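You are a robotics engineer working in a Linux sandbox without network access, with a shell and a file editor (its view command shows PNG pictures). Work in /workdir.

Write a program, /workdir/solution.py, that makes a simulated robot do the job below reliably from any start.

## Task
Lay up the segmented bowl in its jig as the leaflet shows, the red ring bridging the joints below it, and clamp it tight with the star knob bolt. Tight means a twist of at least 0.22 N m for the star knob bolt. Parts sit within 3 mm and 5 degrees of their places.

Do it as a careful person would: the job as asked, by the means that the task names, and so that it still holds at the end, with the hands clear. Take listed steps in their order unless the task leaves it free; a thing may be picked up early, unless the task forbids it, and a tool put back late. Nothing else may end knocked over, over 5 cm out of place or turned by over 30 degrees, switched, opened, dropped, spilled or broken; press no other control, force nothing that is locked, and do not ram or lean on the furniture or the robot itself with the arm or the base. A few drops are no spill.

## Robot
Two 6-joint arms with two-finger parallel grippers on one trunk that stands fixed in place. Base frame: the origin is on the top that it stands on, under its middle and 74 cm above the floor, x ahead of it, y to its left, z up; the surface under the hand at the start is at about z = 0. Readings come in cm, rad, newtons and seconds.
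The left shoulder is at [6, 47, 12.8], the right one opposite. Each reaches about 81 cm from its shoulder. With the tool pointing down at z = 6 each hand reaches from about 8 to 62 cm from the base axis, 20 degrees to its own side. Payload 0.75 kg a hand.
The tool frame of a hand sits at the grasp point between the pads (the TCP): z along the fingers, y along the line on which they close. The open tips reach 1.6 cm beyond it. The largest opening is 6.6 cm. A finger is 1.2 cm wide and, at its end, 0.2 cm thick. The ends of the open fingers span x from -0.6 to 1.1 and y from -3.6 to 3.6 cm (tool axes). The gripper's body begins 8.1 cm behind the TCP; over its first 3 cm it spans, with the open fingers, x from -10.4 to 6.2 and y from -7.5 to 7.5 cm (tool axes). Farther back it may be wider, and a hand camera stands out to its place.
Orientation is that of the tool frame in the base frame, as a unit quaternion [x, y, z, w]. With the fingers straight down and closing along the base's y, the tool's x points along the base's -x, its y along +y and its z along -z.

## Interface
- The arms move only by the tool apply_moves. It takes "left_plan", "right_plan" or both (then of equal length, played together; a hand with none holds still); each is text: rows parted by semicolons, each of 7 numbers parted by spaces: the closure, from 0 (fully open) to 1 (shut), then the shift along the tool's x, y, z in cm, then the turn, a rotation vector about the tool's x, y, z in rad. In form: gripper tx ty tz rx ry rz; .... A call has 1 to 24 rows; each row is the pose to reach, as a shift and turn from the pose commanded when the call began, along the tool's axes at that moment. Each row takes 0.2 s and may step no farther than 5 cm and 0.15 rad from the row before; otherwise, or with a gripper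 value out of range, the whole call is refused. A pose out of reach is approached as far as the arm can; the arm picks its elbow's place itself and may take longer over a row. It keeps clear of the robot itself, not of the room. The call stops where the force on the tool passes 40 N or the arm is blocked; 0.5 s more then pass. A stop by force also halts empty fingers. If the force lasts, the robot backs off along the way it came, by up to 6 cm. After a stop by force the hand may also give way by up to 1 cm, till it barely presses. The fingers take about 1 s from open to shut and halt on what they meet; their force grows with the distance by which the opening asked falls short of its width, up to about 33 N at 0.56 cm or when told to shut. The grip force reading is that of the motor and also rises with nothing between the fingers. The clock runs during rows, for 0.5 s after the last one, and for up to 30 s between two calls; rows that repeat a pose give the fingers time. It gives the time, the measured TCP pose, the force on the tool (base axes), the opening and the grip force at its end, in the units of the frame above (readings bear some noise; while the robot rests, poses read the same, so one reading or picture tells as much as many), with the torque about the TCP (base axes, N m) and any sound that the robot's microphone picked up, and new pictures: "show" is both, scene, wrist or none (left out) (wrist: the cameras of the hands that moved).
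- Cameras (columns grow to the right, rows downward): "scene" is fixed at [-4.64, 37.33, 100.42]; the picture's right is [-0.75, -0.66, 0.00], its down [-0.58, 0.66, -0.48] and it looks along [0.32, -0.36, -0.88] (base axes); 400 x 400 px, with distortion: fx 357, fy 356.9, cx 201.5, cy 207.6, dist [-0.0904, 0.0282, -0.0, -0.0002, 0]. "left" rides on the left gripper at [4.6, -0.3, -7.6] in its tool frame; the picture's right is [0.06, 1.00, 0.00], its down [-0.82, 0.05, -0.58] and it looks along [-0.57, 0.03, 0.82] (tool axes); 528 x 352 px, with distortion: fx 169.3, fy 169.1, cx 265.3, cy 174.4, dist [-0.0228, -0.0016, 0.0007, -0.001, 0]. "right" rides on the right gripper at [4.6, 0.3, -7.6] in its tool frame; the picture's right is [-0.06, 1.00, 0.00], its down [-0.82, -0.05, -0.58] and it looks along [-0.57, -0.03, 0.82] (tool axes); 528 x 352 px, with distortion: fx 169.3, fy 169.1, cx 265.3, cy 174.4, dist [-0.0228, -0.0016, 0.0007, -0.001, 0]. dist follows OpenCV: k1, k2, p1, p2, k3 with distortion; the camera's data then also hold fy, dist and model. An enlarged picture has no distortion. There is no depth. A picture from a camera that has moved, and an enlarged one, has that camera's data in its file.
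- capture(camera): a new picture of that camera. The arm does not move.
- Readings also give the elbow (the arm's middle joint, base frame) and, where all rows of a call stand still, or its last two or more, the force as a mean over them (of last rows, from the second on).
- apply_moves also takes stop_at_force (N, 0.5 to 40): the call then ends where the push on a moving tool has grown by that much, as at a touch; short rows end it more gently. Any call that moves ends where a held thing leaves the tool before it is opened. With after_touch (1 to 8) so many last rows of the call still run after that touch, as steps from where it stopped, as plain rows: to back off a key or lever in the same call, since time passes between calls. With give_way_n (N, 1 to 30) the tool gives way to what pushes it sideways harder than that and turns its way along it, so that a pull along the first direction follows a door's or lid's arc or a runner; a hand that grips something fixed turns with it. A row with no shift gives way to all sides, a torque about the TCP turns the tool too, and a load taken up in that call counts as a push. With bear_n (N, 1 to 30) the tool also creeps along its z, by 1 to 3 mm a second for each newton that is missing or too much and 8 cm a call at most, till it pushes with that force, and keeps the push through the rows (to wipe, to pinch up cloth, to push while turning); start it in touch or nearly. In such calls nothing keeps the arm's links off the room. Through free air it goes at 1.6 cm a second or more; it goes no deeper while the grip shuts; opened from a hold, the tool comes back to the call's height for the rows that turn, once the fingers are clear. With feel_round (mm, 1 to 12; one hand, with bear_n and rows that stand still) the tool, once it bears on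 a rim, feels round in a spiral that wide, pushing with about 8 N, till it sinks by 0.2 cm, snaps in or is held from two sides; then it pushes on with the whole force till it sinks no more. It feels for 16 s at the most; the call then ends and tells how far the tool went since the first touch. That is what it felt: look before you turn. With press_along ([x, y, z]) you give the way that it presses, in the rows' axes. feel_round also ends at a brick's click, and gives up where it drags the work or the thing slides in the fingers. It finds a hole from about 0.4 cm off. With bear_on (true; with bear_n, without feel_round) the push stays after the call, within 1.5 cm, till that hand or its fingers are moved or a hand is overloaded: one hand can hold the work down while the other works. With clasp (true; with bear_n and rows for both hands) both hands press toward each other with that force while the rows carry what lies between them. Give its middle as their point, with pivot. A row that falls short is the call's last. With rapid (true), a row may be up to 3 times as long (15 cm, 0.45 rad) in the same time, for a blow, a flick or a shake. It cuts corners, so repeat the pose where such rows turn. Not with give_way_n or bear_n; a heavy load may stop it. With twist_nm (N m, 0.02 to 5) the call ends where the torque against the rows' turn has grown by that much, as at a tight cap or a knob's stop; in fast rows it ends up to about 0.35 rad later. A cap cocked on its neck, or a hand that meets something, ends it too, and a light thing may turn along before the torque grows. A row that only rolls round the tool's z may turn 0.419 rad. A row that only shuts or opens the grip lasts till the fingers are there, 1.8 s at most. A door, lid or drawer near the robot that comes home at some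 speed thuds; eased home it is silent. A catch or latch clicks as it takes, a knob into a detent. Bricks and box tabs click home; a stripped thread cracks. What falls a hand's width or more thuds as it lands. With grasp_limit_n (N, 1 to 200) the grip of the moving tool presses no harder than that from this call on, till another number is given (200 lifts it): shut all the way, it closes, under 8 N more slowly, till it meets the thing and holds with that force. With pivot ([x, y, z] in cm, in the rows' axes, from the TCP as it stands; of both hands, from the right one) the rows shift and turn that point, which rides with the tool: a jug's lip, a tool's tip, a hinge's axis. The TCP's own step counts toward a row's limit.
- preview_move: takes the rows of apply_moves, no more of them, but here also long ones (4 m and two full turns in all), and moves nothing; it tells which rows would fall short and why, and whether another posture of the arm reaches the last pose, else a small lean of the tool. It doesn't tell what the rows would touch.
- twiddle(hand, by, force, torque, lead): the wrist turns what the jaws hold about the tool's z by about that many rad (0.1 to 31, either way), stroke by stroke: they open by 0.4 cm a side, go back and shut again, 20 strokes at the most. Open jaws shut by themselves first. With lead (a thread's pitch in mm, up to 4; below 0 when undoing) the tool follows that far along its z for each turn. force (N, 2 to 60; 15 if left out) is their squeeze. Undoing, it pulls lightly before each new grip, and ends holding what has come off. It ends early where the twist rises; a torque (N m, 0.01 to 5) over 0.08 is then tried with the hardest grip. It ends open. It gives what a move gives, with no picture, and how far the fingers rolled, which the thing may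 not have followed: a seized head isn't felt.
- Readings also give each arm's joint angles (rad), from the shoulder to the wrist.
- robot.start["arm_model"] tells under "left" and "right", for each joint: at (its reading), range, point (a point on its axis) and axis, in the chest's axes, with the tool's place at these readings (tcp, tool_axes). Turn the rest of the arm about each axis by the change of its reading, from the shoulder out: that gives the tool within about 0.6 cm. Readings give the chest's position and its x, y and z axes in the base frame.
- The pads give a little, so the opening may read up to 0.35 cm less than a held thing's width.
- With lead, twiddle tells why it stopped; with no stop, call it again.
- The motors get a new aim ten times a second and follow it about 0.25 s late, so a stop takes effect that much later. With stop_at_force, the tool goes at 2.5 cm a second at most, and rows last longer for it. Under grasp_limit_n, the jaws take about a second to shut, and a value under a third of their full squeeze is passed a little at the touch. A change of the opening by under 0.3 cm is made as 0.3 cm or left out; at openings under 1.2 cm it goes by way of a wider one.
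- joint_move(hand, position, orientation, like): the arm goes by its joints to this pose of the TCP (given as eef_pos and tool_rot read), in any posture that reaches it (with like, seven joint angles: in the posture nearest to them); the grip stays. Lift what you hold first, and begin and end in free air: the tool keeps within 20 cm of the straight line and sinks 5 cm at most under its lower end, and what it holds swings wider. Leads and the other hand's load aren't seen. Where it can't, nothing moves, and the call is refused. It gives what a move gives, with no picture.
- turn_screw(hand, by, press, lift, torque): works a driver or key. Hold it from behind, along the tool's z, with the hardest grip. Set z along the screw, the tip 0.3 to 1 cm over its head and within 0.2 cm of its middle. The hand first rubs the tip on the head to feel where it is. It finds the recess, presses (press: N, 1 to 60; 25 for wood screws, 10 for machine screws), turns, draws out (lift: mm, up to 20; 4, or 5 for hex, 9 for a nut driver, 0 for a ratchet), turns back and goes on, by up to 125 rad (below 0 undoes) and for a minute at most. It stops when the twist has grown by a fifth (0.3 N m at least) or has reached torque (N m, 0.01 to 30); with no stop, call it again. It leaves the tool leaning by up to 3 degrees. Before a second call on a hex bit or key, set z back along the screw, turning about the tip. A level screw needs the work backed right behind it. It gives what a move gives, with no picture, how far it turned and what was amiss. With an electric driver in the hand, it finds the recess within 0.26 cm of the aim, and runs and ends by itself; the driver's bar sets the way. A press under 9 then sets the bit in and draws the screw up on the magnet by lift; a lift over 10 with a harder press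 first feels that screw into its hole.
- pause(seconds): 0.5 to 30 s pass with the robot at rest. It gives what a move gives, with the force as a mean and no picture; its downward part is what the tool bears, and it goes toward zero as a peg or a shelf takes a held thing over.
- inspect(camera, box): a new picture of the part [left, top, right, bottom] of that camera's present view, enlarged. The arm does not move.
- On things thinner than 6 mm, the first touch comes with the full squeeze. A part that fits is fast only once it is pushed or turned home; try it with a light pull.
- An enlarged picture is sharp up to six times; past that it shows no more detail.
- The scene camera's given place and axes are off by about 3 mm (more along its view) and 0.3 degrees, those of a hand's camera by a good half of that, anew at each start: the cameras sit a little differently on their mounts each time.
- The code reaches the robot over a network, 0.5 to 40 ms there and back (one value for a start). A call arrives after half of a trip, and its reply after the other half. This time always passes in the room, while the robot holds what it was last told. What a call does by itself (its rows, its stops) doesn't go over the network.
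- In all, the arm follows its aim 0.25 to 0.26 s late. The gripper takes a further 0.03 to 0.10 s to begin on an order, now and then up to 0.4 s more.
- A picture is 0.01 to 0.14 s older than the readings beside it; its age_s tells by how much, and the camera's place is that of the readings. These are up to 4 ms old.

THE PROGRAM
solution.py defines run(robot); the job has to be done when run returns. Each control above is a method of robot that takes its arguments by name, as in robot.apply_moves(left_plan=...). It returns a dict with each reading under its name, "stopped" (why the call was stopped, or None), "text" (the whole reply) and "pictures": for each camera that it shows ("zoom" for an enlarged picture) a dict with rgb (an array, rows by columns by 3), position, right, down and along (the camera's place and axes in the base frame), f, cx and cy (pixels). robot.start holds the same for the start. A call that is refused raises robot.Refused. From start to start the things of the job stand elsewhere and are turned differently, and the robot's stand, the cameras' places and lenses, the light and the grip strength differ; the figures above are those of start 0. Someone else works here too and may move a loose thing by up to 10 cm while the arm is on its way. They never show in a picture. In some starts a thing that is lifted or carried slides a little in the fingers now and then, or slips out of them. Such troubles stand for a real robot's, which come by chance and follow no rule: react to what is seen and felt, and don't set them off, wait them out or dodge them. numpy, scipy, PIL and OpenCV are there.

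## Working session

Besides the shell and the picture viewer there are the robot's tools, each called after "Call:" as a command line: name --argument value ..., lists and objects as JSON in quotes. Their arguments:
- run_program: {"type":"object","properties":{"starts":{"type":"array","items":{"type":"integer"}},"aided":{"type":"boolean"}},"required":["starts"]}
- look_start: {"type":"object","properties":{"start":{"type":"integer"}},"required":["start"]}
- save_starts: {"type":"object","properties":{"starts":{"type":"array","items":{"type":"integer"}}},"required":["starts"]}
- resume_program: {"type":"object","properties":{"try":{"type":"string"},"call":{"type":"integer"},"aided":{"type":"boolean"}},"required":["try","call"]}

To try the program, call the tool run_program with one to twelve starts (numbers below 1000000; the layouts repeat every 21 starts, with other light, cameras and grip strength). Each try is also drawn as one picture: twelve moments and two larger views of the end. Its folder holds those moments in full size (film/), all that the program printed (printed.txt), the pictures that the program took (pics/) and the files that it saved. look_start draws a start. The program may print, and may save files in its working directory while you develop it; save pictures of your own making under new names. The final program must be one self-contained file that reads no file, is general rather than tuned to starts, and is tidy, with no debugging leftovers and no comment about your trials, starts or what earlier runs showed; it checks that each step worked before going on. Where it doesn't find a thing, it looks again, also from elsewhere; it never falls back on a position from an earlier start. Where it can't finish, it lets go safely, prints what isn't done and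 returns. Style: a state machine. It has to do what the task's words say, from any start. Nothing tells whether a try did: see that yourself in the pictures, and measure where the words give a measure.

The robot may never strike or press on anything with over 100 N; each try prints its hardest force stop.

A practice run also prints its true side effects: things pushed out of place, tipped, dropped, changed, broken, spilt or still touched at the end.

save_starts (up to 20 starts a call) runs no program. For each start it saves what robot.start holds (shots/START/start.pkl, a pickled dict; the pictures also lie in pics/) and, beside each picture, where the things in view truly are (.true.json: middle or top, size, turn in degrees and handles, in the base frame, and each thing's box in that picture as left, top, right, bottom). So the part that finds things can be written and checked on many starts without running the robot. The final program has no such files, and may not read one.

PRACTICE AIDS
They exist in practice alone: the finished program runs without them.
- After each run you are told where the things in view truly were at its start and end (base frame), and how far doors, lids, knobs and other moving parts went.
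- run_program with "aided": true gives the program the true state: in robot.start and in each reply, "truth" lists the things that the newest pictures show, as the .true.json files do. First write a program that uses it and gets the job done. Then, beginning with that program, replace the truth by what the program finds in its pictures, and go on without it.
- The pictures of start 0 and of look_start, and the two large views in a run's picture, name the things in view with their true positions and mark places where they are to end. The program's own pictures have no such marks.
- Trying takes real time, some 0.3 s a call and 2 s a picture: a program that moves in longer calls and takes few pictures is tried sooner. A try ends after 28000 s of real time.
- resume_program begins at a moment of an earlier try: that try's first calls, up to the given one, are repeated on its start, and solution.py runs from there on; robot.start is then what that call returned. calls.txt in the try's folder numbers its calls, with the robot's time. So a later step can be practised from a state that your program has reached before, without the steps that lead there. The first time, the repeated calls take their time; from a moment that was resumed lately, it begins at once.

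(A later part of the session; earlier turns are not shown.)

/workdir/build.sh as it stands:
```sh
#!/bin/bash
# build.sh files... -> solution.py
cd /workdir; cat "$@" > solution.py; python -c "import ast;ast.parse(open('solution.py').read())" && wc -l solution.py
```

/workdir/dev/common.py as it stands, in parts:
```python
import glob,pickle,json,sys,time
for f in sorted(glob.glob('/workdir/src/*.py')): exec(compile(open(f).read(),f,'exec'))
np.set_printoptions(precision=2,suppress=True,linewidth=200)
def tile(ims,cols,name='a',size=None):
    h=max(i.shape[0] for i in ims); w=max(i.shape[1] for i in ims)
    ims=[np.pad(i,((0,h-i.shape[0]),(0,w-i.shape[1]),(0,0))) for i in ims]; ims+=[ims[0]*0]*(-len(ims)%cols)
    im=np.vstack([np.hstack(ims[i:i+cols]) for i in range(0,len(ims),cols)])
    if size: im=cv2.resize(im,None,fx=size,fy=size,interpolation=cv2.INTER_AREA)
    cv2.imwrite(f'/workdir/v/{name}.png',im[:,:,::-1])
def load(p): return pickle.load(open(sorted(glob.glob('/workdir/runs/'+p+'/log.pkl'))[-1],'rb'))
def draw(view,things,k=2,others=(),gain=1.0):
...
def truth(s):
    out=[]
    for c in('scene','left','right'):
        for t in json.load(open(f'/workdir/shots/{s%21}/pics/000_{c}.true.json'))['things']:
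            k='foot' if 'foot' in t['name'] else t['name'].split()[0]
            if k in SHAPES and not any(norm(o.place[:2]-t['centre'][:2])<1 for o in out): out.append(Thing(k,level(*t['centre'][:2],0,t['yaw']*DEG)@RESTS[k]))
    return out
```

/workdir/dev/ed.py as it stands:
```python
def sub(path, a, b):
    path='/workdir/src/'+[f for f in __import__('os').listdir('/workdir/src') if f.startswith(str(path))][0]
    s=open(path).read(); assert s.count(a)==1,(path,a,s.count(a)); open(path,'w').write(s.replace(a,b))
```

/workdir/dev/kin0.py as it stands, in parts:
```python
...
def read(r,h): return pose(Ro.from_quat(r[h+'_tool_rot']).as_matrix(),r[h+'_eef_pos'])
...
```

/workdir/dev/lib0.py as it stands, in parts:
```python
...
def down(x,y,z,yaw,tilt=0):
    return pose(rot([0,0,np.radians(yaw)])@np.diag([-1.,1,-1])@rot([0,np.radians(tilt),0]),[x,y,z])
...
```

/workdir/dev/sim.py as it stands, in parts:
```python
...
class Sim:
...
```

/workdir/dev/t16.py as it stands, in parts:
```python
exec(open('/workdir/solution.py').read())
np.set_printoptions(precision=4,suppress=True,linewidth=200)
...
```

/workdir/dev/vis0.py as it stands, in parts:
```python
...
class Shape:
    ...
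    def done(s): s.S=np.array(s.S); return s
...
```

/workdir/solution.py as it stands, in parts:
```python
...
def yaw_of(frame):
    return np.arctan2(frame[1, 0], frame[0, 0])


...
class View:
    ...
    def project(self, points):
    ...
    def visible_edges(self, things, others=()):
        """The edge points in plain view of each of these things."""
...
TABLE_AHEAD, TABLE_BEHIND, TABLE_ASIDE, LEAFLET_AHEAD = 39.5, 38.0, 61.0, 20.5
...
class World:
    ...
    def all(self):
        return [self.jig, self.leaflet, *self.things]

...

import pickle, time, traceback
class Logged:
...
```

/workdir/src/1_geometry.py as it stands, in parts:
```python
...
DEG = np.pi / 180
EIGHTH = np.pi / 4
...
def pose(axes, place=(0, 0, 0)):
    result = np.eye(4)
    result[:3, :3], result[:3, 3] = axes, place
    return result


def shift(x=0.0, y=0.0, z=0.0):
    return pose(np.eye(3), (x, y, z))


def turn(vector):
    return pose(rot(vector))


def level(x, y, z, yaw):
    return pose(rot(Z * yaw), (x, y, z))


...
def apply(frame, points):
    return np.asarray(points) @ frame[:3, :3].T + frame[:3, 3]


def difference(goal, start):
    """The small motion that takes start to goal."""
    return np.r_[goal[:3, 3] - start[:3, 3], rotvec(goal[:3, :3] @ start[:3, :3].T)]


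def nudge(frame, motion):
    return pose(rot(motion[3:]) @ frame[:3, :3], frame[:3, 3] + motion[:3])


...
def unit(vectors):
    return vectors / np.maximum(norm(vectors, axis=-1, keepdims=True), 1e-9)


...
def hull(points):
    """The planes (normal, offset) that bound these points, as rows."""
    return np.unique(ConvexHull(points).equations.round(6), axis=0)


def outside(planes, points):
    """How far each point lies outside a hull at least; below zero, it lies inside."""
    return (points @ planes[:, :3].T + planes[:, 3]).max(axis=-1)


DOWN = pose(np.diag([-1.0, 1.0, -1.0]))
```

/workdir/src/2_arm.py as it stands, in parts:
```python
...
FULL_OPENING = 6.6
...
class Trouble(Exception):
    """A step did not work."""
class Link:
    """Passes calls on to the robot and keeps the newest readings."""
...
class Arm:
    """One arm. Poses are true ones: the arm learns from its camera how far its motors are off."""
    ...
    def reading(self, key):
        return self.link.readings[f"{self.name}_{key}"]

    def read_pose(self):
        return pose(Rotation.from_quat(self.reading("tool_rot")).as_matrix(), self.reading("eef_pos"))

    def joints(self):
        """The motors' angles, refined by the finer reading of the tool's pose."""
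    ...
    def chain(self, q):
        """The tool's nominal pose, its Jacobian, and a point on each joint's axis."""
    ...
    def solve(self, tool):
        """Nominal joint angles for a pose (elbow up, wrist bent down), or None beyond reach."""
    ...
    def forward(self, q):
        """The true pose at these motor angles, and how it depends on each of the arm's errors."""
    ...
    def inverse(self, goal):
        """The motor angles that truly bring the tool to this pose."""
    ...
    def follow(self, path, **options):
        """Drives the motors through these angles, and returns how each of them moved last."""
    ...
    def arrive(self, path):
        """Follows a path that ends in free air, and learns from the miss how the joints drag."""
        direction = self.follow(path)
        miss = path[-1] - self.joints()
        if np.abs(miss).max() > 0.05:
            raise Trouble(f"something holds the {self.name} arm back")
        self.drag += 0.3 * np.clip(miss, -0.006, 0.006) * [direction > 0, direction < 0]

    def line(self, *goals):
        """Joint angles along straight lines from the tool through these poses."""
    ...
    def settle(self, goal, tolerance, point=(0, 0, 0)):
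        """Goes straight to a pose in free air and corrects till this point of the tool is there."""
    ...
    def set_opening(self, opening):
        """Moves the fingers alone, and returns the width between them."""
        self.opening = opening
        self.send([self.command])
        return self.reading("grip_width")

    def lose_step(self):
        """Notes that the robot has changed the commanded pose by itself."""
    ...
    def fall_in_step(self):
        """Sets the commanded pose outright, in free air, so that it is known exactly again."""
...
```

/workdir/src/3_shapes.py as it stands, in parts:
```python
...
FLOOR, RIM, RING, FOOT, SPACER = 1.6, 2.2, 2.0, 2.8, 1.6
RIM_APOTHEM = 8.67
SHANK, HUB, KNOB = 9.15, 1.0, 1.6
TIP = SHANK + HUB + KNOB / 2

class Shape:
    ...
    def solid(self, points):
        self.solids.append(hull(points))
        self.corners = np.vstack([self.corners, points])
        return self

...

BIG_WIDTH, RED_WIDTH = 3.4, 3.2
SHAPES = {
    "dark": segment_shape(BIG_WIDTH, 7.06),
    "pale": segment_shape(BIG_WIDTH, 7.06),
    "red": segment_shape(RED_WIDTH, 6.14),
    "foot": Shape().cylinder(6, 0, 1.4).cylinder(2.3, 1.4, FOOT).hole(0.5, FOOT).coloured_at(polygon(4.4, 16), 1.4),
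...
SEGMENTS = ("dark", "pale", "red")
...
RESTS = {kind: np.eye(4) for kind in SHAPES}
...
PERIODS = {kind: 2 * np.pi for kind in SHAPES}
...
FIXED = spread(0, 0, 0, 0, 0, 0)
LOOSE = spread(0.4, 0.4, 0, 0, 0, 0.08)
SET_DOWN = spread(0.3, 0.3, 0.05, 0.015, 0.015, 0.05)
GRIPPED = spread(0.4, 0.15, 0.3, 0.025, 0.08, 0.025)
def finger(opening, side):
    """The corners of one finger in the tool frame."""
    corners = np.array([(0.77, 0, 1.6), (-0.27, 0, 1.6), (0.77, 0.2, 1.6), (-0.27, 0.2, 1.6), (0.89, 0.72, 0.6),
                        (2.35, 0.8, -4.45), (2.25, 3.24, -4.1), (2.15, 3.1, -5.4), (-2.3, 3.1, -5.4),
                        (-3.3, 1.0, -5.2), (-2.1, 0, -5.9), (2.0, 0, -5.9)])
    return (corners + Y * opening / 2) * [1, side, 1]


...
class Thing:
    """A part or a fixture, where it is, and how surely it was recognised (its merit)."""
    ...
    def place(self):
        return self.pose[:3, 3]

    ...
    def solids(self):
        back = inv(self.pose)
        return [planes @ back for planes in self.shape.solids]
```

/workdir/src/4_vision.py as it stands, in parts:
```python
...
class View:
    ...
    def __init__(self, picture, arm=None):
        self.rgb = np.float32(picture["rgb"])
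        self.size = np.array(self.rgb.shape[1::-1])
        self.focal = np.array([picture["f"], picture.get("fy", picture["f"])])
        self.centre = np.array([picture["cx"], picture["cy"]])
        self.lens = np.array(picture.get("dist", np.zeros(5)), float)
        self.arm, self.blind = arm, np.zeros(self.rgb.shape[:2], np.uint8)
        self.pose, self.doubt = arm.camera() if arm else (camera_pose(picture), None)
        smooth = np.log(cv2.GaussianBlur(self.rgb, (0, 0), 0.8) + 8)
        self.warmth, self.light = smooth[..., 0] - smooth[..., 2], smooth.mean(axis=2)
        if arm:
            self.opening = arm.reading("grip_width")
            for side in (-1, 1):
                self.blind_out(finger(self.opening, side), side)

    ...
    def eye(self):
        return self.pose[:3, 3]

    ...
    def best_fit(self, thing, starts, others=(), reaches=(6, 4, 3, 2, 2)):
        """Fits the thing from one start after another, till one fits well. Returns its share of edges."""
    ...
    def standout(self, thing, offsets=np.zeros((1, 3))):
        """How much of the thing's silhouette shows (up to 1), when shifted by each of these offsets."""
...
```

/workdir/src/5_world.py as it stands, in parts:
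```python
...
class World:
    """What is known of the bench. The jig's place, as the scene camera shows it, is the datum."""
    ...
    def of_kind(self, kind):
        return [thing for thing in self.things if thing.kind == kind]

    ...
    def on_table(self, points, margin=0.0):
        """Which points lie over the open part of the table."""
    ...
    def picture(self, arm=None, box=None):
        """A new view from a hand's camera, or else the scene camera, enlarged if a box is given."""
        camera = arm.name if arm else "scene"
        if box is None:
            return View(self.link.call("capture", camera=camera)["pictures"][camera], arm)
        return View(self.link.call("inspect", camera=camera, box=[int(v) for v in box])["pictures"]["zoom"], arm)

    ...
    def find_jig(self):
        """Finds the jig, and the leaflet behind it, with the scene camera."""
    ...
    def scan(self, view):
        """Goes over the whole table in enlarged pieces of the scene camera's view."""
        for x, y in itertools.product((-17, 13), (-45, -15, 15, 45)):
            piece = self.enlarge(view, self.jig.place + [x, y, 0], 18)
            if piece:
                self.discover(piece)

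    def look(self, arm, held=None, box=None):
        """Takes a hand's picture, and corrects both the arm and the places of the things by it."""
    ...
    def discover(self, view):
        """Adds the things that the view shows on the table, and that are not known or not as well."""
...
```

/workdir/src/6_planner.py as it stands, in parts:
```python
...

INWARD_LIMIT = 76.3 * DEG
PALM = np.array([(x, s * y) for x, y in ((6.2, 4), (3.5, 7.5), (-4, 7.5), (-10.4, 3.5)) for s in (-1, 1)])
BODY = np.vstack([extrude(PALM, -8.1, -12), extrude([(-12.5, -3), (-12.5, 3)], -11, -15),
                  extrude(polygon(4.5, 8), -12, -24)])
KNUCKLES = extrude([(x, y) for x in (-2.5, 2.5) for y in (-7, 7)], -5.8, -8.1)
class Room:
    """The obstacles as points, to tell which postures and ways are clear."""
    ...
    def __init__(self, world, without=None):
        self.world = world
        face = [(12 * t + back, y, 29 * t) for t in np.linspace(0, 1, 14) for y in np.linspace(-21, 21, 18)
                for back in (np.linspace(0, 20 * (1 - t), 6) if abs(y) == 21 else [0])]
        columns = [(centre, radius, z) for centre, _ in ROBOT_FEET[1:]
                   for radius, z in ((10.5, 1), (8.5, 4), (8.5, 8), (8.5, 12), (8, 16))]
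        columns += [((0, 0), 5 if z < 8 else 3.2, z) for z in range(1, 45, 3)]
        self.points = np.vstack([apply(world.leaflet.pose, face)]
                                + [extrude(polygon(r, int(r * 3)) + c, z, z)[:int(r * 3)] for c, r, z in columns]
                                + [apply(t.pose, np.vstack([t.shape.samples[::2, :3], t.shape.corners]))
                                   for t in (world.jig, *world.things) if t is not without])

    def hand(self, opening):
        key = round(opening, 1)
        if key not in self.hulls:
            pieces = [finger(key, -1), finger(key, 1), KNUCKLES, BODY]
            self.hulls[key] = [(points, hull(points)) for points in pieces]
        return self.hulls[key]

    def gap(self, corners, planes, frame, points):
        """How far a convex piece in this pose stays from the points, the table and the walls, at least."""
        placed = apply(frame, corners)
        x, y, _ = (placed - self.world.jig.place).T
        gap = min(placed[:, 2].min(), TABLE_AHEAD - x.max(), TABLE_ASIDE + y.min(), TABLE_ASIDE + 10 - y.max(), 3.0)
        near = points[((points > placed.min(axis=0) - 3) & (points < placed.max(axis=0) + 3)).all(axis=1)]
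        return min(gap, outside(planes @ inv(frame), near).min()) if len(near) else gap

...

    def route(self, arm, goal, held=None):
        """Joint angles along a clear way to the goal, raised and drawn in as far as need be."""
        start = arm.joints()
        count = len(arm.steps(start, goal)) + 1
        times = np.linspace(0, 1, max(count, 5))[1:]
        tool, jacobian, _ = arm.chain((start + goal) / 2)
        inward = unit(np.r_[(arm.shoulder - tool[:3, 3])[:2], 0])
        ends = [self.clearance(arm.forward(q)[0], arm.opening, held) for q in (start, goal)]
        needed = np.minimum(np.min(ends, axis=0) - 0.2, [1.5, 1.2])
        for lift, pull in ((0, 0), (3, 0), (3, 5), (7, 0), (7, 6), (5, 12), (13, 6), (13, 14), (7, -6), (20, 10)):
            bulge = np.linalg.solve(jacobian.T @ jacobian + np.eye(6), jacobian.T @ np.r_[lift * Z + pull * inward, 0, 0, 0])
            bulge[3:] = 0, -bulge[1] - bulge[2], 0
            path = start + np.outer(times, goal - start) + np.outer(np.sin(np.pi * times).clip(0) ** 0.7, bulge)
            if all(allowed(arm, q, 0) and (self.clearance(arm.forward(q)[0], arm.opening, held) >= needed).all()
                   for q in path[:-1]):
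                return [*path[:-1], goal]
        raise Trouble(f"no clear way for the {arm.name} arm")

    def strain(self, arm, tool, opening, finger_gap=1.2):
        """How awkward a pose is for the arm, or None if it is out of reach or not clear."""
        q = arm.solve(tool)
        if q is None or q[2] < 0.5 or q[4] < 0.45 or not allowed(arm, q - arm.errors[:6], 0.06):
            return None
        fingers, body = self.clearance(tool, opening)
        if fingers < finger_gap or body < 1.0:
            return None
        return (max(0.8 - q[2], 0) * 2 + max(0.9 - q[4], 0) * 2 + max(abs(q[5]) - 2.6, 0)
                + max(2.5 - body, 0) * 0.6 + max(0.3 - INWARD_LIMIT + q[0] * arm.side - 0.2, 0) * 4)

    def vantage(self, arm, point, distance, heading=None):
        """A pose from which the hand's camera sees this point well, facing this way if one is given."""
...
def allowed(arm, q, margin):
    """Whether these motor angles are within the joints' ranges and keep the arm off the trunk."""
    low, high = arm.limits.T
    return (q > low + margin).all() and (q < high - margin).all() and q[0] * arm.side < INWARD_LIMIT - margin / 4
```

```bash
cd /workdir/dev && python - <<'EOF'
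from ed import sub
s=open('/workdir/src/6_planner.py').read()
a=s.index('    def route(self'); b=s.index('    def strain(self')
s=s[:a]+'''    def route(self, arm, goal, held=None):
        """Joint angles along a clear way to the goal, raised and drawn in as far as need be."""
        def gaps(q):
            return self.clearance(arm.forward(q)[0], max(arm.opening, arm.width()), held, floor=3.0)

        start = arm.joints()
        times = np.linspace(0, 1, max(len(arm.steps(start, goal)) + 1, 5))[1:-1]
        tool, jacobian, _ = arm.chain((start + goal) / 2)
        inward = unit(np.r_[(arm.shoulder - tool[:3, 3])[:2], 0])
        needed = np.minimum(np.minimum(gaps(start), gaps(goal)) - 0.2, [1.5, 1.2])
        for lift, pull in ((0, 0), (1.5, 0), (3, 0), (3, 5), (7, 0), (7, 6), (5, 12), (13, 6), (13, 14), (7, -6), (20, 10)):
            bulge = np.linalg.solve(jacobian.T @ jacobian + np.eye(6), jacobian[:3].T @ (lift * Z + pull * inward))
            bulge[3:] = 0, -bulge[1] - bulge[2], 0
            path = start + np.outer(times, goal - start) + np.outer(np.sin(np.pi * times) ** 0.7, bulge)
            if all(allowed(arm, q, 0) and (gaps(q) >= needed).all() for q in path):
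                return [*path, goal]
        raise Trouble(f"no clear way for the {arm.name} arm")

'''+s[b:]
a=s.index('    def gap(self'); b=s.index('    def route(self')
s=s[:a]+'''    def gap(self, corners, planes, frame, points, floor):
        """How far a convex piece in this pose stays from the points, the floor and the walls, at least."""
        placed = apply(frame, corners)
        x, y, z = (placed - self.world.jig.place).T
        gap = min(z.min() - floor, TABLE_AHEAD - x.max(), TABLE_ASIDE + y.min(), TABLE_ASIDE + 10 - y.max(), 3.0)
        near = points[((points > placed.min(axis=0) - 3) & (points < placed.max(axis=0) + 3)).all(axis=1)]
        return min(gap, outside(planes @ inv(frame), near).min()) if len(near) else gap

    def clearance(self, tool, opening, held=None, floor=0.0):
        """The gaps round the fingers, with what they hold, and round the rest of the hand."""
        points = self.points[norm(self.points[:, :2] - tool[:2, 3], axis=1) < 32]
        gaps = [self.gap(corners, planes, tool, points, floor) for corners, planes in self.hand(opening)]
        load = [self.gap(corners, planes, tool @ held.in_hand, points, floor)
                for corners, planes in held.shape.solids] if held else []
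        return min(gaps[:2] + load), min(gaps[2:])

'''+s[b:]
s=s.replace('''[apply(t.pose, np.vstack([t.shape.samples[::2, :3], t.shape.corners]))''','''[apply(t.pose, np.vstack([t.shape.samples[::2, :3], t.shape.corners, t.shape.skin]))''')
s+='''

class Grasp:
    """A way to take a kind of thing from above. The pads close along a heading across a point of the
    thing as it lies on a level top, and the lowest corner of their tips comes to that point's height."""

    def __init__(self, kind, point, heading, lean, opening, width, seats=True):
        tool = turn(Z * heading * DEG) @ DOWN @ turn(Y * lean * DEG)
        lowest = apply(tool, finger(opening, 1)[:2])[:, 2].min()
        tool[:3, 3] = np.subtract(point, [*apply(tool, PAD)[:2], lowest])
        self.in_hand, self.opening, self.width, self.seats = inv(tool) @ RESTS[kind], opening, width, seats
        self.cost = (lean / 40) ** 2 + (0 if seats else 0.3)


def segment_grasps(kind, width, length):
    """Across the faces; for a segment that is only set aside, also by its ends."""
    return ([Grasp(kind, (0, 0, 0.9), heading, lean, 4.8, width, abs(lean) < 40)
             for heading in (-90, 90) for lean in range(-48, 49, 12)]
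            + [Grasp(kind, (-0.9, 0, 0.5), heading, lean, FULL_OPENING, length - 1.8, False)
               for heading in (0, 180) for lean in range(-45, 46, 15)])


GRASPS = {
    "dark": segment_grasps("dark", BIG_WIDTH, BIG_LENGTH),
    "pale": segment_grasps("pale", BIG_WIDTH, BIG_LENGTH),
    "red": segment_grasps("red", RED_WIDTH, RED_LENGTH),
    "foot": [Grasp("foot", (0, 0, 1.65), 0, lean, 6.2, 4.6) for lean in (-30, -15, 0, 15, 30)],
    "spacer": [Grasp("spacer", (0, 0, 0.35), 0, lean, 4.8, 3.4) for lean in (-30, -15, 0, 15, 30)],
    "bolt": [Grasp("bolt", (0, 0, 0.7), heading, lean, 5.6, 4.0, heading == 0 and lean in (-15, -30))
             for heading in (0, 180) for lean in range(-45, 46, 15)],
}
Move = namedtuple("Move", "thing arm grasp source target slot")


class Planner:
    """Chooses which arm takes which thing, how, and whether it has to be set aside on the way."""

    def __init__(self, world, arms):
        self.world, self.arms, self.failures = world, arms, Counter()

    def holds(self, room, poses, ways, picking):
        """For each of these ways (an arm and a grasp) that works at one of the poses: its cost and that pose."""
        found = {}
        for (arm, grasp), frame in itertools.product(ways, poses):
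            tool = frame @ inv(grasp.in_hand)
            cost = room.strain(arm, tool, grasp.opening, 0.12)
            others = (tool @ shift(z=-HOVER), shift(z=LIFT if picking else LIFT - 1.5) @ tool)
            if cost is not None and all(room.strain(arm, other, grasp.opening, 0.12) is not None for other in others):
                cost += grasp.cost / 2 + 0.03 * abs(arm.solve(tool)[5])
                if cost < found.get((arm, grasp), [np.inf])[0]:
                    found[arm, grasp] = (cost, frame)
        return found

    def picks(self, thing):
        ways = list(itertools.product(self.arms, GRASPS[thing.kind]))
        found = self.holds(Room(self.world, thing), alike(thing.kind, thing.pose), ways, True)
        return {way: (cost + 1.5 * self.failures[way], frame) for way, (cost, frame) in found.items()}

    def seats(self, slot):
        occupant = next((thing for thing in self.world.things if thing.slot is slot), None)
        ways = [(arm, grasp) for arm in self.arms for grasp in GRASPS[slot.kind] if grasp.seats]
        return self.holds(Room(self.world, occupant), alike(slot.kind, slot.pose, upright=True), ways, False)

    def choose(self, things, slots, busy):
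        """The next move, such that as many things as can be go straight to their slots."""
        picks, seats = [self.picks(thing) for thing in things], [self.seats(slot) for slot in slots]
        costs, ways = np.zeros((len(things), len(slots))), {}
        for (i, thing), (j, slot) in itertools.product(enumerate(things), enumerate(slots)):
            direct = {way: picks[i][way][0] + seats[j][way][0] + 0.3 * (way[0] is not busy)
                      for way in picks[i] if way in seats[j]}
            ways[i, j] = min(direct, key=direct.get, default=None)
            costs[i, j] = direct.get(ways[i, j], RELAY_COST if picks[i] and seats[j] else 200)
            costs[i, j] += 60 * max(0.88 - thing.merit, 0) - 20 * (thing.slot is slot)
        for i, j in sorted(zip(*linear_sum_assignment(costs)), key=costs.__getitem__):
            way = ways[i, j]
            if way:
                return Move(things[i], *way, picks[i][way][1], seats[j][way][1], slots[j])
            move = picks[i] and seats[j] and self.relay(things[i], picks[i], seats[j])
            if move:
                return move
        raise Trouble(f"no {slots[0].kind} part can be brought to its place")

    def relay(self, thing, picks, seats):
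        """A move to a free place on the table from where the thing can go on to its slot."""
        picks, seats = ({way: ways[way] for way in sorted(ways, key=lambda way: ways[way][0])[:8]} for ways in (picks, seats))
        room, options = Room(self.world, thing), []
        for tried, frame in enumerate(self.free_places(room, thing, self.world.jig.place)):
            poses = alike(thing.kind, frame)
            firsts = self.holds(room, poses, picks, True)
            seconds = firsts and self.holds(room, poses, seats, True)
            if seconds:
                onward = min(seconds[way][0] + seats[way][0] for way in seconds)
                options += [(picks[way][0] + cost + onward, way, target) for way, (cost, target) in firsts.items()]
            if options and (tried > 60 or not PERIODS[thing.kind] or min(option[0] for option in options) < 1.2):
                break
        if options:
            _, way, target = min(options, key=lambda option: option[0])
            return Move(thing, *way, picks[way][1], target, None)

    def free_places(self, room, thing, near):
        """Poses in which the thing could lie on the table with room to spare, the nearest first."""
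        grid = np.array(list(itertools.product(np.arange(14, 54, 3.0), np.arange(-45, 46, 3.0), [0])))
        low = room.points[room.points[:, 2] < 8]
        for spot in sorted(grid[self.world.on_table(grid, 5)], key=lambda spot: norm(spot - near)):
            around = low[norm(low[:, :2] - spot[:2], axis=1) < 16]
            if norm(spot - self.world.jig.place) < 13 or (norm(around[:, :2] - spot[:2], axis=1) < 3.5).any():
                continue
            for yaw in np.arange(0, max(PERIODS[thing.kind], 0.01), 30 * DEG):
                frame = level(*spot, yaw) @ RESTS[thing.kind]
                if all(room.gap(corners, planes, frame, around, -3) > 2 for corners, planes in thing.shape.solids):
                    yield frame


def alike(kind, frame, upright=False):
    """The poses that are as good as this one: a round thing may be turned about its axis."""
    if not PERIODS[kind] or kind == "bolt" and upright:
        return [frame @ turn(Z * yaw) for yaw in np.arange(0, 360, 20) * DEG]
    return [frame]
'''
s=s.replace('INWARD_LIMIT = 76.3 * DEG\n','INWARD_LIMIT = 76.3 * DEG\nHOVER, LIFT, RELAY_COST = 7.0, 5.0, 8.0\nPAD = (0.2, 0, 1.1)\n')
open('/workdir/src/6_planner.py','w').write(s)
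sub(3,'self.solids.append(hull(points))','self.solids.append((np.array(points, float), hull(points)))')
sub(3,'return [planes @ back for planes in self.shape.solids]','return [planes @ back for _, planes in self.shape.solids]')
sub(3,'BIG_WIDTH, RED_WIDTH = 3.4, 3.2\n','')
sub(3,'RIM_APOTHEM = 8.67\n','RIM_APOTHEM = 8.67\nBIG_WIDTH, BIG_LENGTH, RED_WIDTH, RED_LENGTH = 3.4, 7.06, 3.2, 6.14\n')
s=open('/workdir/src/3_shapes.py').read().replace('(BIG_WIDTH, 7.06)','(BIG_WIDTH, BIG_LENGTH)').replace('(RED_WIDTH, 6.14)','(RED_WIDTH, RED_LENGTH)'); open('/workdir/src/3_shapes.py','w').write(s)
sub(2,'''    def read_pose(self):''','''    def width(self):
        return self.reading("grip_width")

    def read_pose(self):''')
sub(2,'''        return self.reading("grip_width")

    def lose_step''','''        return self.width()

    def lose_step''')
sub(4,'arm.reading("grip_width")','arm.width()')
EOF
cat > /workdir/src/7_job.py <<'EOF'


# ---------------------------------------------------------------------------------------------- job

PITCH_MM, TORQUE = 1.25, 0.32
PATIENCE = 30

# A part's way into its place, each step as (outward, up): where it is looked at, where it comes down
# to, where it is steadied, and where it is pressed.
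WAYS_IN = {
    "dark": [(0.5, 3.4), (0.5, 0.85), (-0.1, 0.85), (-0.1, -0.03), (0.12, -0.05)],
    "red": [(0.55, 3.4), (0.55, 0.35), (0.06, 0.3), (0.06, -0.06)],
    "flat": [(0, 3.4), (0, 0.6), (0, 0.35), (0, -0.06)],
}
WAYS_IN["pale"] = WAYS_IN["dark"]


class Slot:
    """The place of one part in the jig."""

    def __init__(self, kind, frame):
        self.kind, self.pose, self.tries = kind, frame, 0

    def takes(self, thing):
        """Whether the thing sits well here. After each try a little more is let pass."""
        angle = norm(difference(thing.pose, self.pose)[3:]) if self.kind in SEGMENTS else norm(thing.pose[:2, 2])
        leeway = min((0.15 if self.kind in SEGMENTS else 0.1) + 0.04 * self.tries, 0.27)
        return norm(thing.place - self.pose[:3, 3]) < leeway and angle < leeway / 3.6


def leaflet_steps(jig):
    """The slots of each step of the leaflet, in its order."""
    def ring(kind, radius, z, eighths):
        return [Slot(kind, jig.pose @ turn(Z * EIGHTH * i) @ shift(radius, 0, z + RING / 2)) for i in eighths]

    def centred(kind, z):
        return [Slot(kind, jig.pose @ shift(z=z))]

    top = FLOOR + 2 * RING
    return [ring("dark", 6.9, FLOOR, range(0, 8, 2)), ring("pale", 6.9, FLOOR, range(1, 8, 2)),
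            ring("red", 5.9, FLOOR + RING, np.arange(8) + 0.5), centred("foot", top), centred("spacer", top + FOOT),
            centred("bolt", top + FOOT + SPACER + HUB + KNOB / 2)]


class Job:
    """Each state is a method that does one step, checks it and returns the next state."""

    def __init__(self, robot):
        self.link = Link(robot)
        self.arms = [Arm(self.link, name) for name in ("left", "right")]
        self.world = World(self.link)
        self.planner = Planner(self.world, self.arms)
        self.steps, self.move, self.held, self.busy = [], None, None, None
        self.searches, self.tight = 0, False

    def run(self):
        state, troubles = self.survey, 0
        while state:
            try:
                state = state()
            except Trouble as trouble:
                print(f"{state.__name__}: {trouble}")
                troubles += 1
                state = self.recover if troubles < PATIENCE else None

    # Helpers

    def go(self, arm, goal):
        """Brings an arm to a pose in free air, after the other one has made way."""
        if self.busy not in (None, arm):
            self.park(self.busy)
        self.busy = arm
        arm.arrive(Room(self.world, self.held).route(arm, arm.inverse(goal), self.held))

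    def park(self, arm):
        self.go(arm, rest_pose(arm))
        self.busy = None

    def look_at(self, arm, point, distance, heading=None):
        self.go(arm, Room(self.world).vantage(arm, point, distance, heading))
        return self.world.look(arm)

    def occupant(self, slot):
        return next((thing for thing in self.world.things if thing.slot is slot), None)

    def is_filled(self, slot):
        thing = self.occupant(slot)
        return thing is not None and slot.takes(thing)

    # States

    def survey(self):
        """Finds the jig and the parts, and lets each arm learn its errors over the jig."""
        for arm in self.arms:
            arm.fall_in_step()
            arm.arrive([arm.inverse(rest_pose(arm))])
        view = self.world.find_jig()
        if view is None:
            raise Trouble("the jig is not to be seen")
        self.world.scan(view)
        for arm in self.arms:
            arm.opening = 4.8
            for distance, heading in ((30, 0), (24, -90), (17, 60)):
                view = self.look_at(arm, self.world.jig.place + Z * FLOOR, distance, heading * arm.side * DEG)
                self.world.discover(view)
            if not self.world.sight_fingers(arm):
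                raise Trouble(f"the {arm.name} fingertips are not to be seen")
            for x, y in ((-18, 26), (2, 34), (20, 36)):
                self.world.discover(self.look_at(arm, self.world.jig.place + [x, -y * arm.side, 0], 32, 0))
        self.steps = leaflet_steps(self.world.jig)
        return self.choose

    def choose(self):
        """Picks the next part of the first step that is not done."""
        slots = next((empty for step in self.steps if (empty := [s for s in step if not self.is_filled(s)])), None)
        if slots is None:
            return self.tighten
        things = [thing for thing in self.world.of_kind(slots[0].kind) if thing.slot in (None, *slots)]
        if not things:
            return self.search
        self.move = self.planner.choose(things, slots, self.busy)
        return self.approach

    def search(self):
        """Looks over the table from another place."""
        self.searches += 1
        if self.searches > 12:
            return None
        x, y = [(2, 34), (-18, 26), (20, 36), (5, 15), (-18, 8), (10, 50)][self.searches // 2 % 6]
        arm = self.arms[self.searches % 2]
        self.world.discover(self.look_at(arm, self.world.jig.place + [x, -y * arm.side, 0], 26, 0))
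        return self.choose

    def approach(self):
        """Hovers over the part, and makes sure that it lies there."""
        thing, arm, grasp, source, _, _ = self.move
        expected, arm.opening = thing.pose, grasp.opening
        self.go(arm, source @ inv(grasp.in_hand) @ shift(z=-HOVER))
        view = self.world.look(arm)
        if thing.slot is None and not self.world.confirm(view, thing):
            return self.choose
        moved = difference(thing.pose, expected)
        if norm(moved[:3]) > 2 or norm(moved[3:]) > 0.2:
            return self.choose
        self.move = self.move._replace(source=nudge(source, moved))
        return self.grip

    def grip(self):
        thing, arm, grasp, source, _, _ = self.move
        goal = source @ inv(grasp.in_hand)
        arm.settle(goal @ shift(z=-2.5), 0.15)
        arm.follow(arm.line(goal))
        if norm(difference(goal, arm.tool())[:3]) > 0.4:
            raise Trouble(f"the fingers do not get round the {thing.kind} part")
        width = arm.set_opening(0)
        if abs(width - grasp.width) > 0.6:
            raise Trouble(f"the grip on the {thing.kind} part is {width:.1f} cm wide")
        self.held, thing.slot, thing.in_hand = thing, None, inv(arm.tool()) @ source
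        thing.in_hand[1] = grasp.in_hand[1]
        thing.in_hand = pose(Rotation.from_matrix(thing.in_hand[:3, :3]).as_matrix(), thing.in_hand[:3, 3])
        arm.arrive(arm.line(shift(z=LIFT) @ goal))
        return self.carry

    def way_in(self):
        """The tool's poses that set the held part down."""
        thing, _, _, _, target, slot = self.move
        steps = WAYS_IN.get(slot and slot.kind, WAYS_IN["flat"])
        return [shift(z=up) @ target @ shift(outward) @ inv(thing.in_hand) for outward, up in steps]

    def carry(self):
        """Brings the part over its place, and sees how it lies in the fingers."""
        thing, arm, _, _, _, slot = self.move
        if slot and slot.kind == "bolt":
            return self.present_bolt
        self.go(arm, self.way_in()[0])
        self.world.weigh_up(self.world.look(arm, thing), thing)
        return self.seat

    def seat(self):
        thing, arm, grasp, _, _, slot = self.move
        above, lowered, steadied, *pressed = self.way_in()
        point = thing.in_hand[:3, 3]
        arm.settle(shift(z=-0.8) @ above, 0.15, point)
        arm.follow(arm.line(lowered))
        arm.settle(steadied, 0.08, point)
        arm.follow(arm.line(*pressed))
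        return self.release

    def release(self):
        thing, arm, grasp, _, _, slot = self.move
        thing.pose, thing.slot = arm.tool() @ thing.in_hand, slot
        arm.set_opening(grasp.opening)
        self.held = None
        arm.arrive(arm.line(arm.tool() @ shift(z=-HOVER)))
        return self.check

    def check(self):
        """Sees where the part and its neighbours have come to lie."""
        thing, arm, _, _, _, slot = self.move
        if slot is None:
            thing.doubt = LOOSE
            self.world.confirm(self.world.look(arm), thing)
            return self.choose
        slot.tries += 1
        layer = [t for t in self.world.things if t.slot and t.slot.pose[2, 3] == slot.pose[2, 3]]
        for other in layer:
            other.doubt = SET_DOWN
        self.world.look(arm)
        for other in layer:
            other.doubt = FIXED
        return self.choose

    def present_bolt(self):
        thing, arm, _, _, target, slot = self.move
        for up in (11.5, 9.6):
            self.go(arm, shift(z=up) @ target @ inv(thing.in_hand))
            self.world.weigh_up(self.world.look(arm, thing), thing)
            self.world.picture(arm, (200, 70, 330, 200))
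        return None

    def recover(self):
        return None


def rest_pose(arm):
    return level(22, -41 * arm.side, 24, 0) @ DOWN


def run(robot):
    Job(robot).run()
EOF
python - <<'EOF'
from ed import sub
sub(5,'''    def sight_fingers(self, arm):''','''    def confirm(self, view, thing):
        """Tells whether a close view shows the thing where it should lie. If not, it is sought anew."""
        if (view.support.get(thing) or 0) > 0.6 and view.standout(thing)[0] > 0.7:
            thing.merit = 1.0
            return True
        self.things.remove(thing)
        self.discover(view)
        return False

    def weigh_up(self, view, held):
        """Finds how the held thing lies between the fingers."""
        axes = np.kron(np.eye(2), view.tool[:3, :3])
        held.doubt = axes @ GRIPPED @ axes.T
        slides = itertools.product((0, 0.25, -0.25), (0, 0.6), (0, 0.6, -0.6))
        starts = [view.tool @ shift(x, 0, z) @ turn(Y * angle) @ held.in_hand for angle, z, x in slides]
        if view.best_fit(held, starts) < 0.5:
            raise Trouble(f"the {held.kind} part cannot be made out in the fingers")
        held.in_hand = inv(view.tool) @ held.pose

    def sight_fingers(self, arm):''')
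sub(5,'''        thing.merit = view.standout(thing)[0]
        if thing.kind == "bolt":
            return thing.merit > 0.55
''','''        thing.merit = view.standout(thing)[0] * self.on_table(thing.place, 2.5)
        if thing.kind == "bolt":
            return thing.merit > 0.65
''')
EOF
cat > t24.py <<'EOF'
# offline planner check on all saved layouts (true part places, jig from the start picture)
from common import *
from sim import Sim
for s in map(int,sys.argv[1:]):
    R=Sim(s); J=Job(R); W=J.world
    v=W.find_jig()
    if v is None: print(s,'no jig'); continue
    W.things=truth(s); J.steps=leaflet_steps(W.jig); t0=time.time(); out=[]; worst=0
    for t in W.things: t.merit=1
    try:
      while True:
        st=J.choose()
        if st!=J.approach:
            if st==J.search:
                step=next(p for p in J.steps if not all(map(J.is_filled,p))); 
                if step[0].kind in('spacer','bolt','foot'): break
                for sl in step:
                    if not J.is_filled(sl): t=Thing(sl.kind,sl.pose); t.slot=sl; W.things.append(t); out.append('?')
                continue
            break
        m=J.move; J.busy=m.arm; lean=np.arccos(-(m.source@inv(m.grasp.in_hand))[2,2])/DEG
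        out.append(f"{m.thing.kind[0]}{m.arm.name[0].upper()}{lean:.0f}"+('' if m.slot else f"*{m.thing.place[0]:.0f},{m.thing.place[1]:.0f}>{m.target[0,3]:.0f},{m.target[1,3]:.0f}")); m.thing.pose=m.target; m.thing.slot=m.slot
        if len(out)>40: break
    except Trouble as e: out.append(str(e))
    print(s,W.jig.place[:2].round(),round(time.time()-t0),' '.join(out))
EOF
timeout 550 python t24.py 0 1 2 3 4 5 6 7 8 9
```

```text
0 [32. -7.] 2 dR0 dR0 dR12 dL0 pL12 pR0 pR12 pL12 rL0 rL12 rL12 rR12 rR12 rR12 rR24 ? fL15
1 [32. -8.] 2 dL0 dR0 dR0 dL24 pL12 pR0 pR0 pL12 rL0 rL12 rR0 rR12 rR0 rR24 rL24 rR30*8,-31>38,-21 rR0
2 [31. -6.] 2 dR0 dR24 dR24 dL30*6,23>20,6 dR12 pR0 pR0 pL0 pR24 rR0 rR0 rR12 rR12 rL0 rL0 rR0 rR12
3 [31. -6.] 2 dL0 dL12 dR12 dR12 pR12 pR0 pR12 pL12 rL0 rL12 rL12 rR0 rR0 rR0 rR24 rR30*8,-33>32,-21 rR0
4 [27. -3.] 1 dR0 dR12 dR0 dL12 pL0 pL12 pR0 no pale part can be brought to its place
5 [32. -8.] 2 dR12 dR12 dR12 dR15*7,-26>32,6 dR12 pR0 pR12 pR12 pL0 rL0 rL12 rR0 rR0 rR12 rR12 rR12 rL12
6 no jig
7 [27.  3.] 2 dR0 dR12 dL12 dL30*3,18>20,18 dL0 pL0 pL12 pR12 pR15*7,-24>41,3 pL0 rL0 rL0 rL0 rR12 rR12 rR12 rR24 no red part can be brought to its place
8 [32. -7.] 2 dR0 dR0 dR0 dL0 pL0 pR0 pR0 pL12 rL0 rL0 rL0 rR0 rR12 rR12 rR15*14,-12>32,-21 rR0 rL15*13,11>38,6 rL12
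9 [32.  4.] 2 dR0 dR0 dL0 dL12 pL0 pL0 pR0 pL36 rL0 rL0 rL0 rL12 rR0 rR12 rR12 rR24
```

```bash
cd /workdir/dev && cat > logwrap.py <<'EOF'


import pickle, time, traceback
class Logged:
    def __init__(s,r): s.r=r; s.start=r.start; s.Refused=r.Refused; s.log=[('start',{},dict(r.start))]
    def __getattr__(s,n):
        def f(**kw):
            try: r=getattr(s.r,n)(**kw)
            except s.Refused as e: s.log.append((n,kw,{'refused':str(e)})); raise
            s.log.append((n,kw,dict(r))); return r
        return f
_run=run
def run(robot):
    L=Logged(robot)
    try: _run(L)
    except Exception: print(traceback.format_exc()[-900:])
    finally: pickle.dump(L.log,open('log.pkl','wb'))
EOF
cat > replay.py <<'EOF'
# replays a run's log through that run's own solution.py (or src with cur=True), calling hook(job,state_name,i) after each state
import glob,pickle,sys,time,numpy as np,cv2
np.set_printoptions(precision=2,suppress=True,linewidth=220)
class End(BaseException): pass
class Replay:
    class Refused(Exception): pass
    def __init__(s,L): s.L=L; s.i=0; s.start=L[0][2]
    def __getattr__(s,n):
        def f(**kw):
            if s.i+1>=len(s.L): raise End('log ends')
            if s.L[s.i+1][0]!=n: raise End(f'diverged at {s.i+1}: {n} vs {s.L[s.i+1][0]}')
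            s.i+=1; r=s.L[s.i][2]
            if 'refused' in r: raise s.Refused(r['refused'])
            return r
        return f
def replay(run,hook=None,cur=False,G=None,quiet=False):
    d=sorted(glob.glob('/workdir/runs/'+run))[-1]; L=pickle.load(open(d+'/log.pkl','rb')); G={} if G is None else G
    if cur:
        for f in sorted(glob.glob('/workdir/src/*.py')): exec(compile(open(f).read(),f,'exec'),G)
    else: exec(compile(open(d+'/solution.py').read().split('import pickle, time, traceback')[0],d+'/solution.py','exec'),G)
    R=Replay(L); J=G['Job'](R); J.R=R; J.views=[]; pic=J.world.picture
    if quiet: G['print']=lambda *a,**k: None
    def picture(*a,**k):
        v=pic(*a,**k); v.i=R.i; v.prior=v.pose; J.views=J.views[-3:]+[v]; return v
    J.world.picture=picture
    import inspect
    names=[n for n in G['Job'].__dict__ if callable(G['Job'].__dict__[n]) and f'self.{n}' in ''.join(l for l in open(d+'/solution.py').read().replace(f'self.{n}(','').splitlines(True)) and n!='run']
    for n in names:
        def mk(n,f):
            def w():
                i0=R.i
                try: return f()
                finally:
                    if hook: hook(J,n,i0)
            w.__name__=n; return w
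        setattr(J,n,mk(n,getattr(J,n)))
    try: J.run()
    except End as e: print('END',e)
    return J
def tile(ims,cols,name='a',size=None):
    h=max(i.shape[0] for i in ims); w=max(i.shape[1] for i in ims)
    ims=[np.pad(i,((0,h-i.shape[0]),(0,w-i.shape[1]),(0,0))) for i in ims]; ims+=[ims[0]*0]*(-len(ims)%cols)
    im=np.vstack([np.hstack(ims[i:i+cols]) for i in range(0,len(ims),cols)])
    if size: im=cv2.resize(im,None,fx=size,fy=size,interpolation=cv2.INTER_AREA)
    cv2.imwrite(f'/workdir/v/{name}.png',im[:,:,::-1])
def draw(view,things,k=2,others=(),gain=1.0,crop=None,label=''):
    im=np.uint8(np.clip(view.rgb*gain,0,255)); im=cv2.resize(im,None,fx=k,fy=k,interpolation=cv2.INTER_CUBIC)
    for t,(p,_,_) in zip(things,view.visible_edges(things,others)):
        for u in view.project(p): cv2.circle(im,tuple(int(v) for v in ((u+.5)*k-.5)*16),10,(0,255,0),-1,cv2.LINE_AA,4)
    if crop: im=im[int(crop[1]*k):int(crop[3]*k),int(crop[0]*k):int(crop[2]*k)].copy()
    cv2.putText(im,f'{getattr(view,"i","")} {label}',(3,14),0,.5,(255,255,0),1); return im
EOF
cd .. && ./build.sh src/*.py dev/logwrap.py && cd dev && timeout 550 python t24.py 10 11 12 13 14 15 16 17 18 19; python - <<'EOF'
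from common import *
for s in(4,7): print(s,[(t.kind,*t.place[:2].round().tolist(),round(yaw_of(t.pose)/DEG)) for t in truth(s) if t.place[0]>48 or t.place[0]<14 or abs(t.place[1])>45])
EOF
```

```text
1469 solution.py
10 [32.  3.] 2 dR0 dR12 dR12 dL12 pL0 pR0 pR0 pL0 rL0 rL0 rL0 rL12 rR0 rR0 rR0 rR0
11 [32.  3.] 2 dR0 dR12 dL0 dL12 pL12 pR0 pR0 pL12 rL0 rL0 rR0 rR12 rL24 rL12 rR15*21,-44>41,-9 rR12 ? fL0
12 [33. -3.] 2 dR0 dR12 dL0 dL12 pL0 pL0 pR0 pR0 rR0 rR12 rR12 rL0 rL0 rL12 rR12 rR30*12,-5>41,-15 rR0
13 [31.  3.] 2 dR0 dL0 dL12 dR15*8,-27>32,-12 dL24 pL12 pR12 pR12 pR24 rR0 rR0 rR12 rR0 rL0 rL0 rL12 no red part can be brought to its place
14 [32. -7.] 2 dL0 dL24 dR36 dR0*48,-15>32,-21 dR0 pR0 pR12 pL12 pL12 rL0 rR0 rR0 rR12 rR12 rR12 rL12 rL36
15 [32. -7.] 2 dR0 dL0 dR12 dR12 pR0 pL0 pR24 pL30*59,21>23,6 pR0 rR0 rR0 rR12 rL0 rL12 rL12 rR0 rR24
16 [31. -7.] 2 dR0 dR0 dL12 dL0 pL0 pR12 pR24 pR30*20,-50>38,-21 pR0 rR0 rR0 rR12 rR12 rL0 rL0 rR0 rR15*29,6>17,-6 rR0
17 [32.  3.] 2 dR0 dR0 dL0 dL0 pL0 pR0 pR0 pL0 rL0 rL0 rR0 rR0 rR24 rL12 rL36 rL24
18 [32.  2.] 2 dR0 dR12 dL0 dL12 pL12 pR0 pR12 pL24 rL0 rL0 rR0 rR12 rR12 rL12 rR24 rL15*18,38>20,12 rL0
19 [32. -7.] 0 dL0 dL12 dR15*56,-35>38,-21 dR0 no dark part can be brought to its place
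4 [('pale', 7.0, -32.0, 61), ('red', 10.0, 8.0, 6), ('red', 7.0, -23.0, 174), ('red', 49.0, -30.0, 72), ('red', 10.0, -3.0, 132)]
7 [('dark', 3.0, 18.0, -162), ('pale', 7.0, -24.0, -174), ('dark', 11.0, 26.0, 80), ('red', 11.0, 7.0, -13), ('red', 11.0, -11.0, 77)]
```

Call:
run_program --starts '[2]'

```text
start 2: the program ran to its end; ended at 186 s after 119 calls; force stops 0; side effects: none; picture: runs/012_start2/film.png
truly, at the start (base frame, cm): dark segment middle [6.0, 22.8, 1.0], turned -3.0 degrees; pale segment middle [22.5, -48.4, 1.0], turned 171.0 degrees; dark segment middle [12.2, -2.7, 1.0], turned -74.0 degrees; pale segment middle [34.0, 34.1, 1.0], turned -145.0 degrees; dark segment middle [6.7, -26.7, 1.0], turned 103.0 degrees; pale segment middle [14.8, -13.7, 1.0], turned 161.0 degrees; dark segment middle [52.3, -40.5, 1.0], turned -6.0 degrees; pale segment middle [18.7, -24.5, 1.0], turned -130.0 degrees; red segment middle [32.8, -26.5, 1.0], turned -127.0 degrees; red segment middle [44.3, 2.3, 1.0], turned -50.0 degrees; red segment middle [28.9, 8.7, 1.0], turned -33.0 degrees; red segment middle [39.1, -37.0, 1.0], turned -163.0 degrees; red segment middle [28.6, 21.2, 1.0], turned 47.0 degrees; red segment middle [28.0, -37.5, 1.0], turned 74.0 degrees; red segment middle [44.3, -14.8, 1.0], turned 119.0 degrees; red segment middle [46.9, -7.4, 1.0], turned 95.0 degrees
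truly, at the end (base frame, cm): dark segment middle [8.1, 22.6, 1.0], turned 13.0 degrees; pale segment middle [22.5, -48.4, 1.0], turned 171.0 degrees; dark segment middle [31.5, -14.0, 2.6], turned -90.0 degrees; pale segment middle [34.0, 34.1, 1.0], turned -145.0 degrees; dark segment middle [24.5, -7.0, 2.6], turned 180.0 degrees; pale segment middle [14.8, -13.7, 1.0], turned 161.0 degrees; dark segment middle [38.5, -6.9, 2.6], turned 0.0 degrees; pale segment middle [18.7, -24.5, 1.0], turned -130.0 degrees; red segment middle [32.8, -26.5, 1.0], turned -127.0 degrees; red segment middle [44.3, 2.3, 1.0], turned -50.0 degrees; red segment middle [28.9, 8.7, 1.0], turned -33.0 degrees; red segment middle [39.1, -37.0, 1.0], turned -163.0 degrees; red segment middle [28.6, 21.2, 1.0], turned 47.0 degrees; red segment middle [28.0, -37.5, 1.0], turned 74.0 degrees; red segment middle [44.3, -14.8, 1.0], turned 119.0 degrees; red segment middle [46.9, -7.4, 1.0], turned 95.0 degrees
grip: the left arm stopped (stopped in row 3 (left hand): the held thing left the tool; the commanded pose is now the measured one)
```

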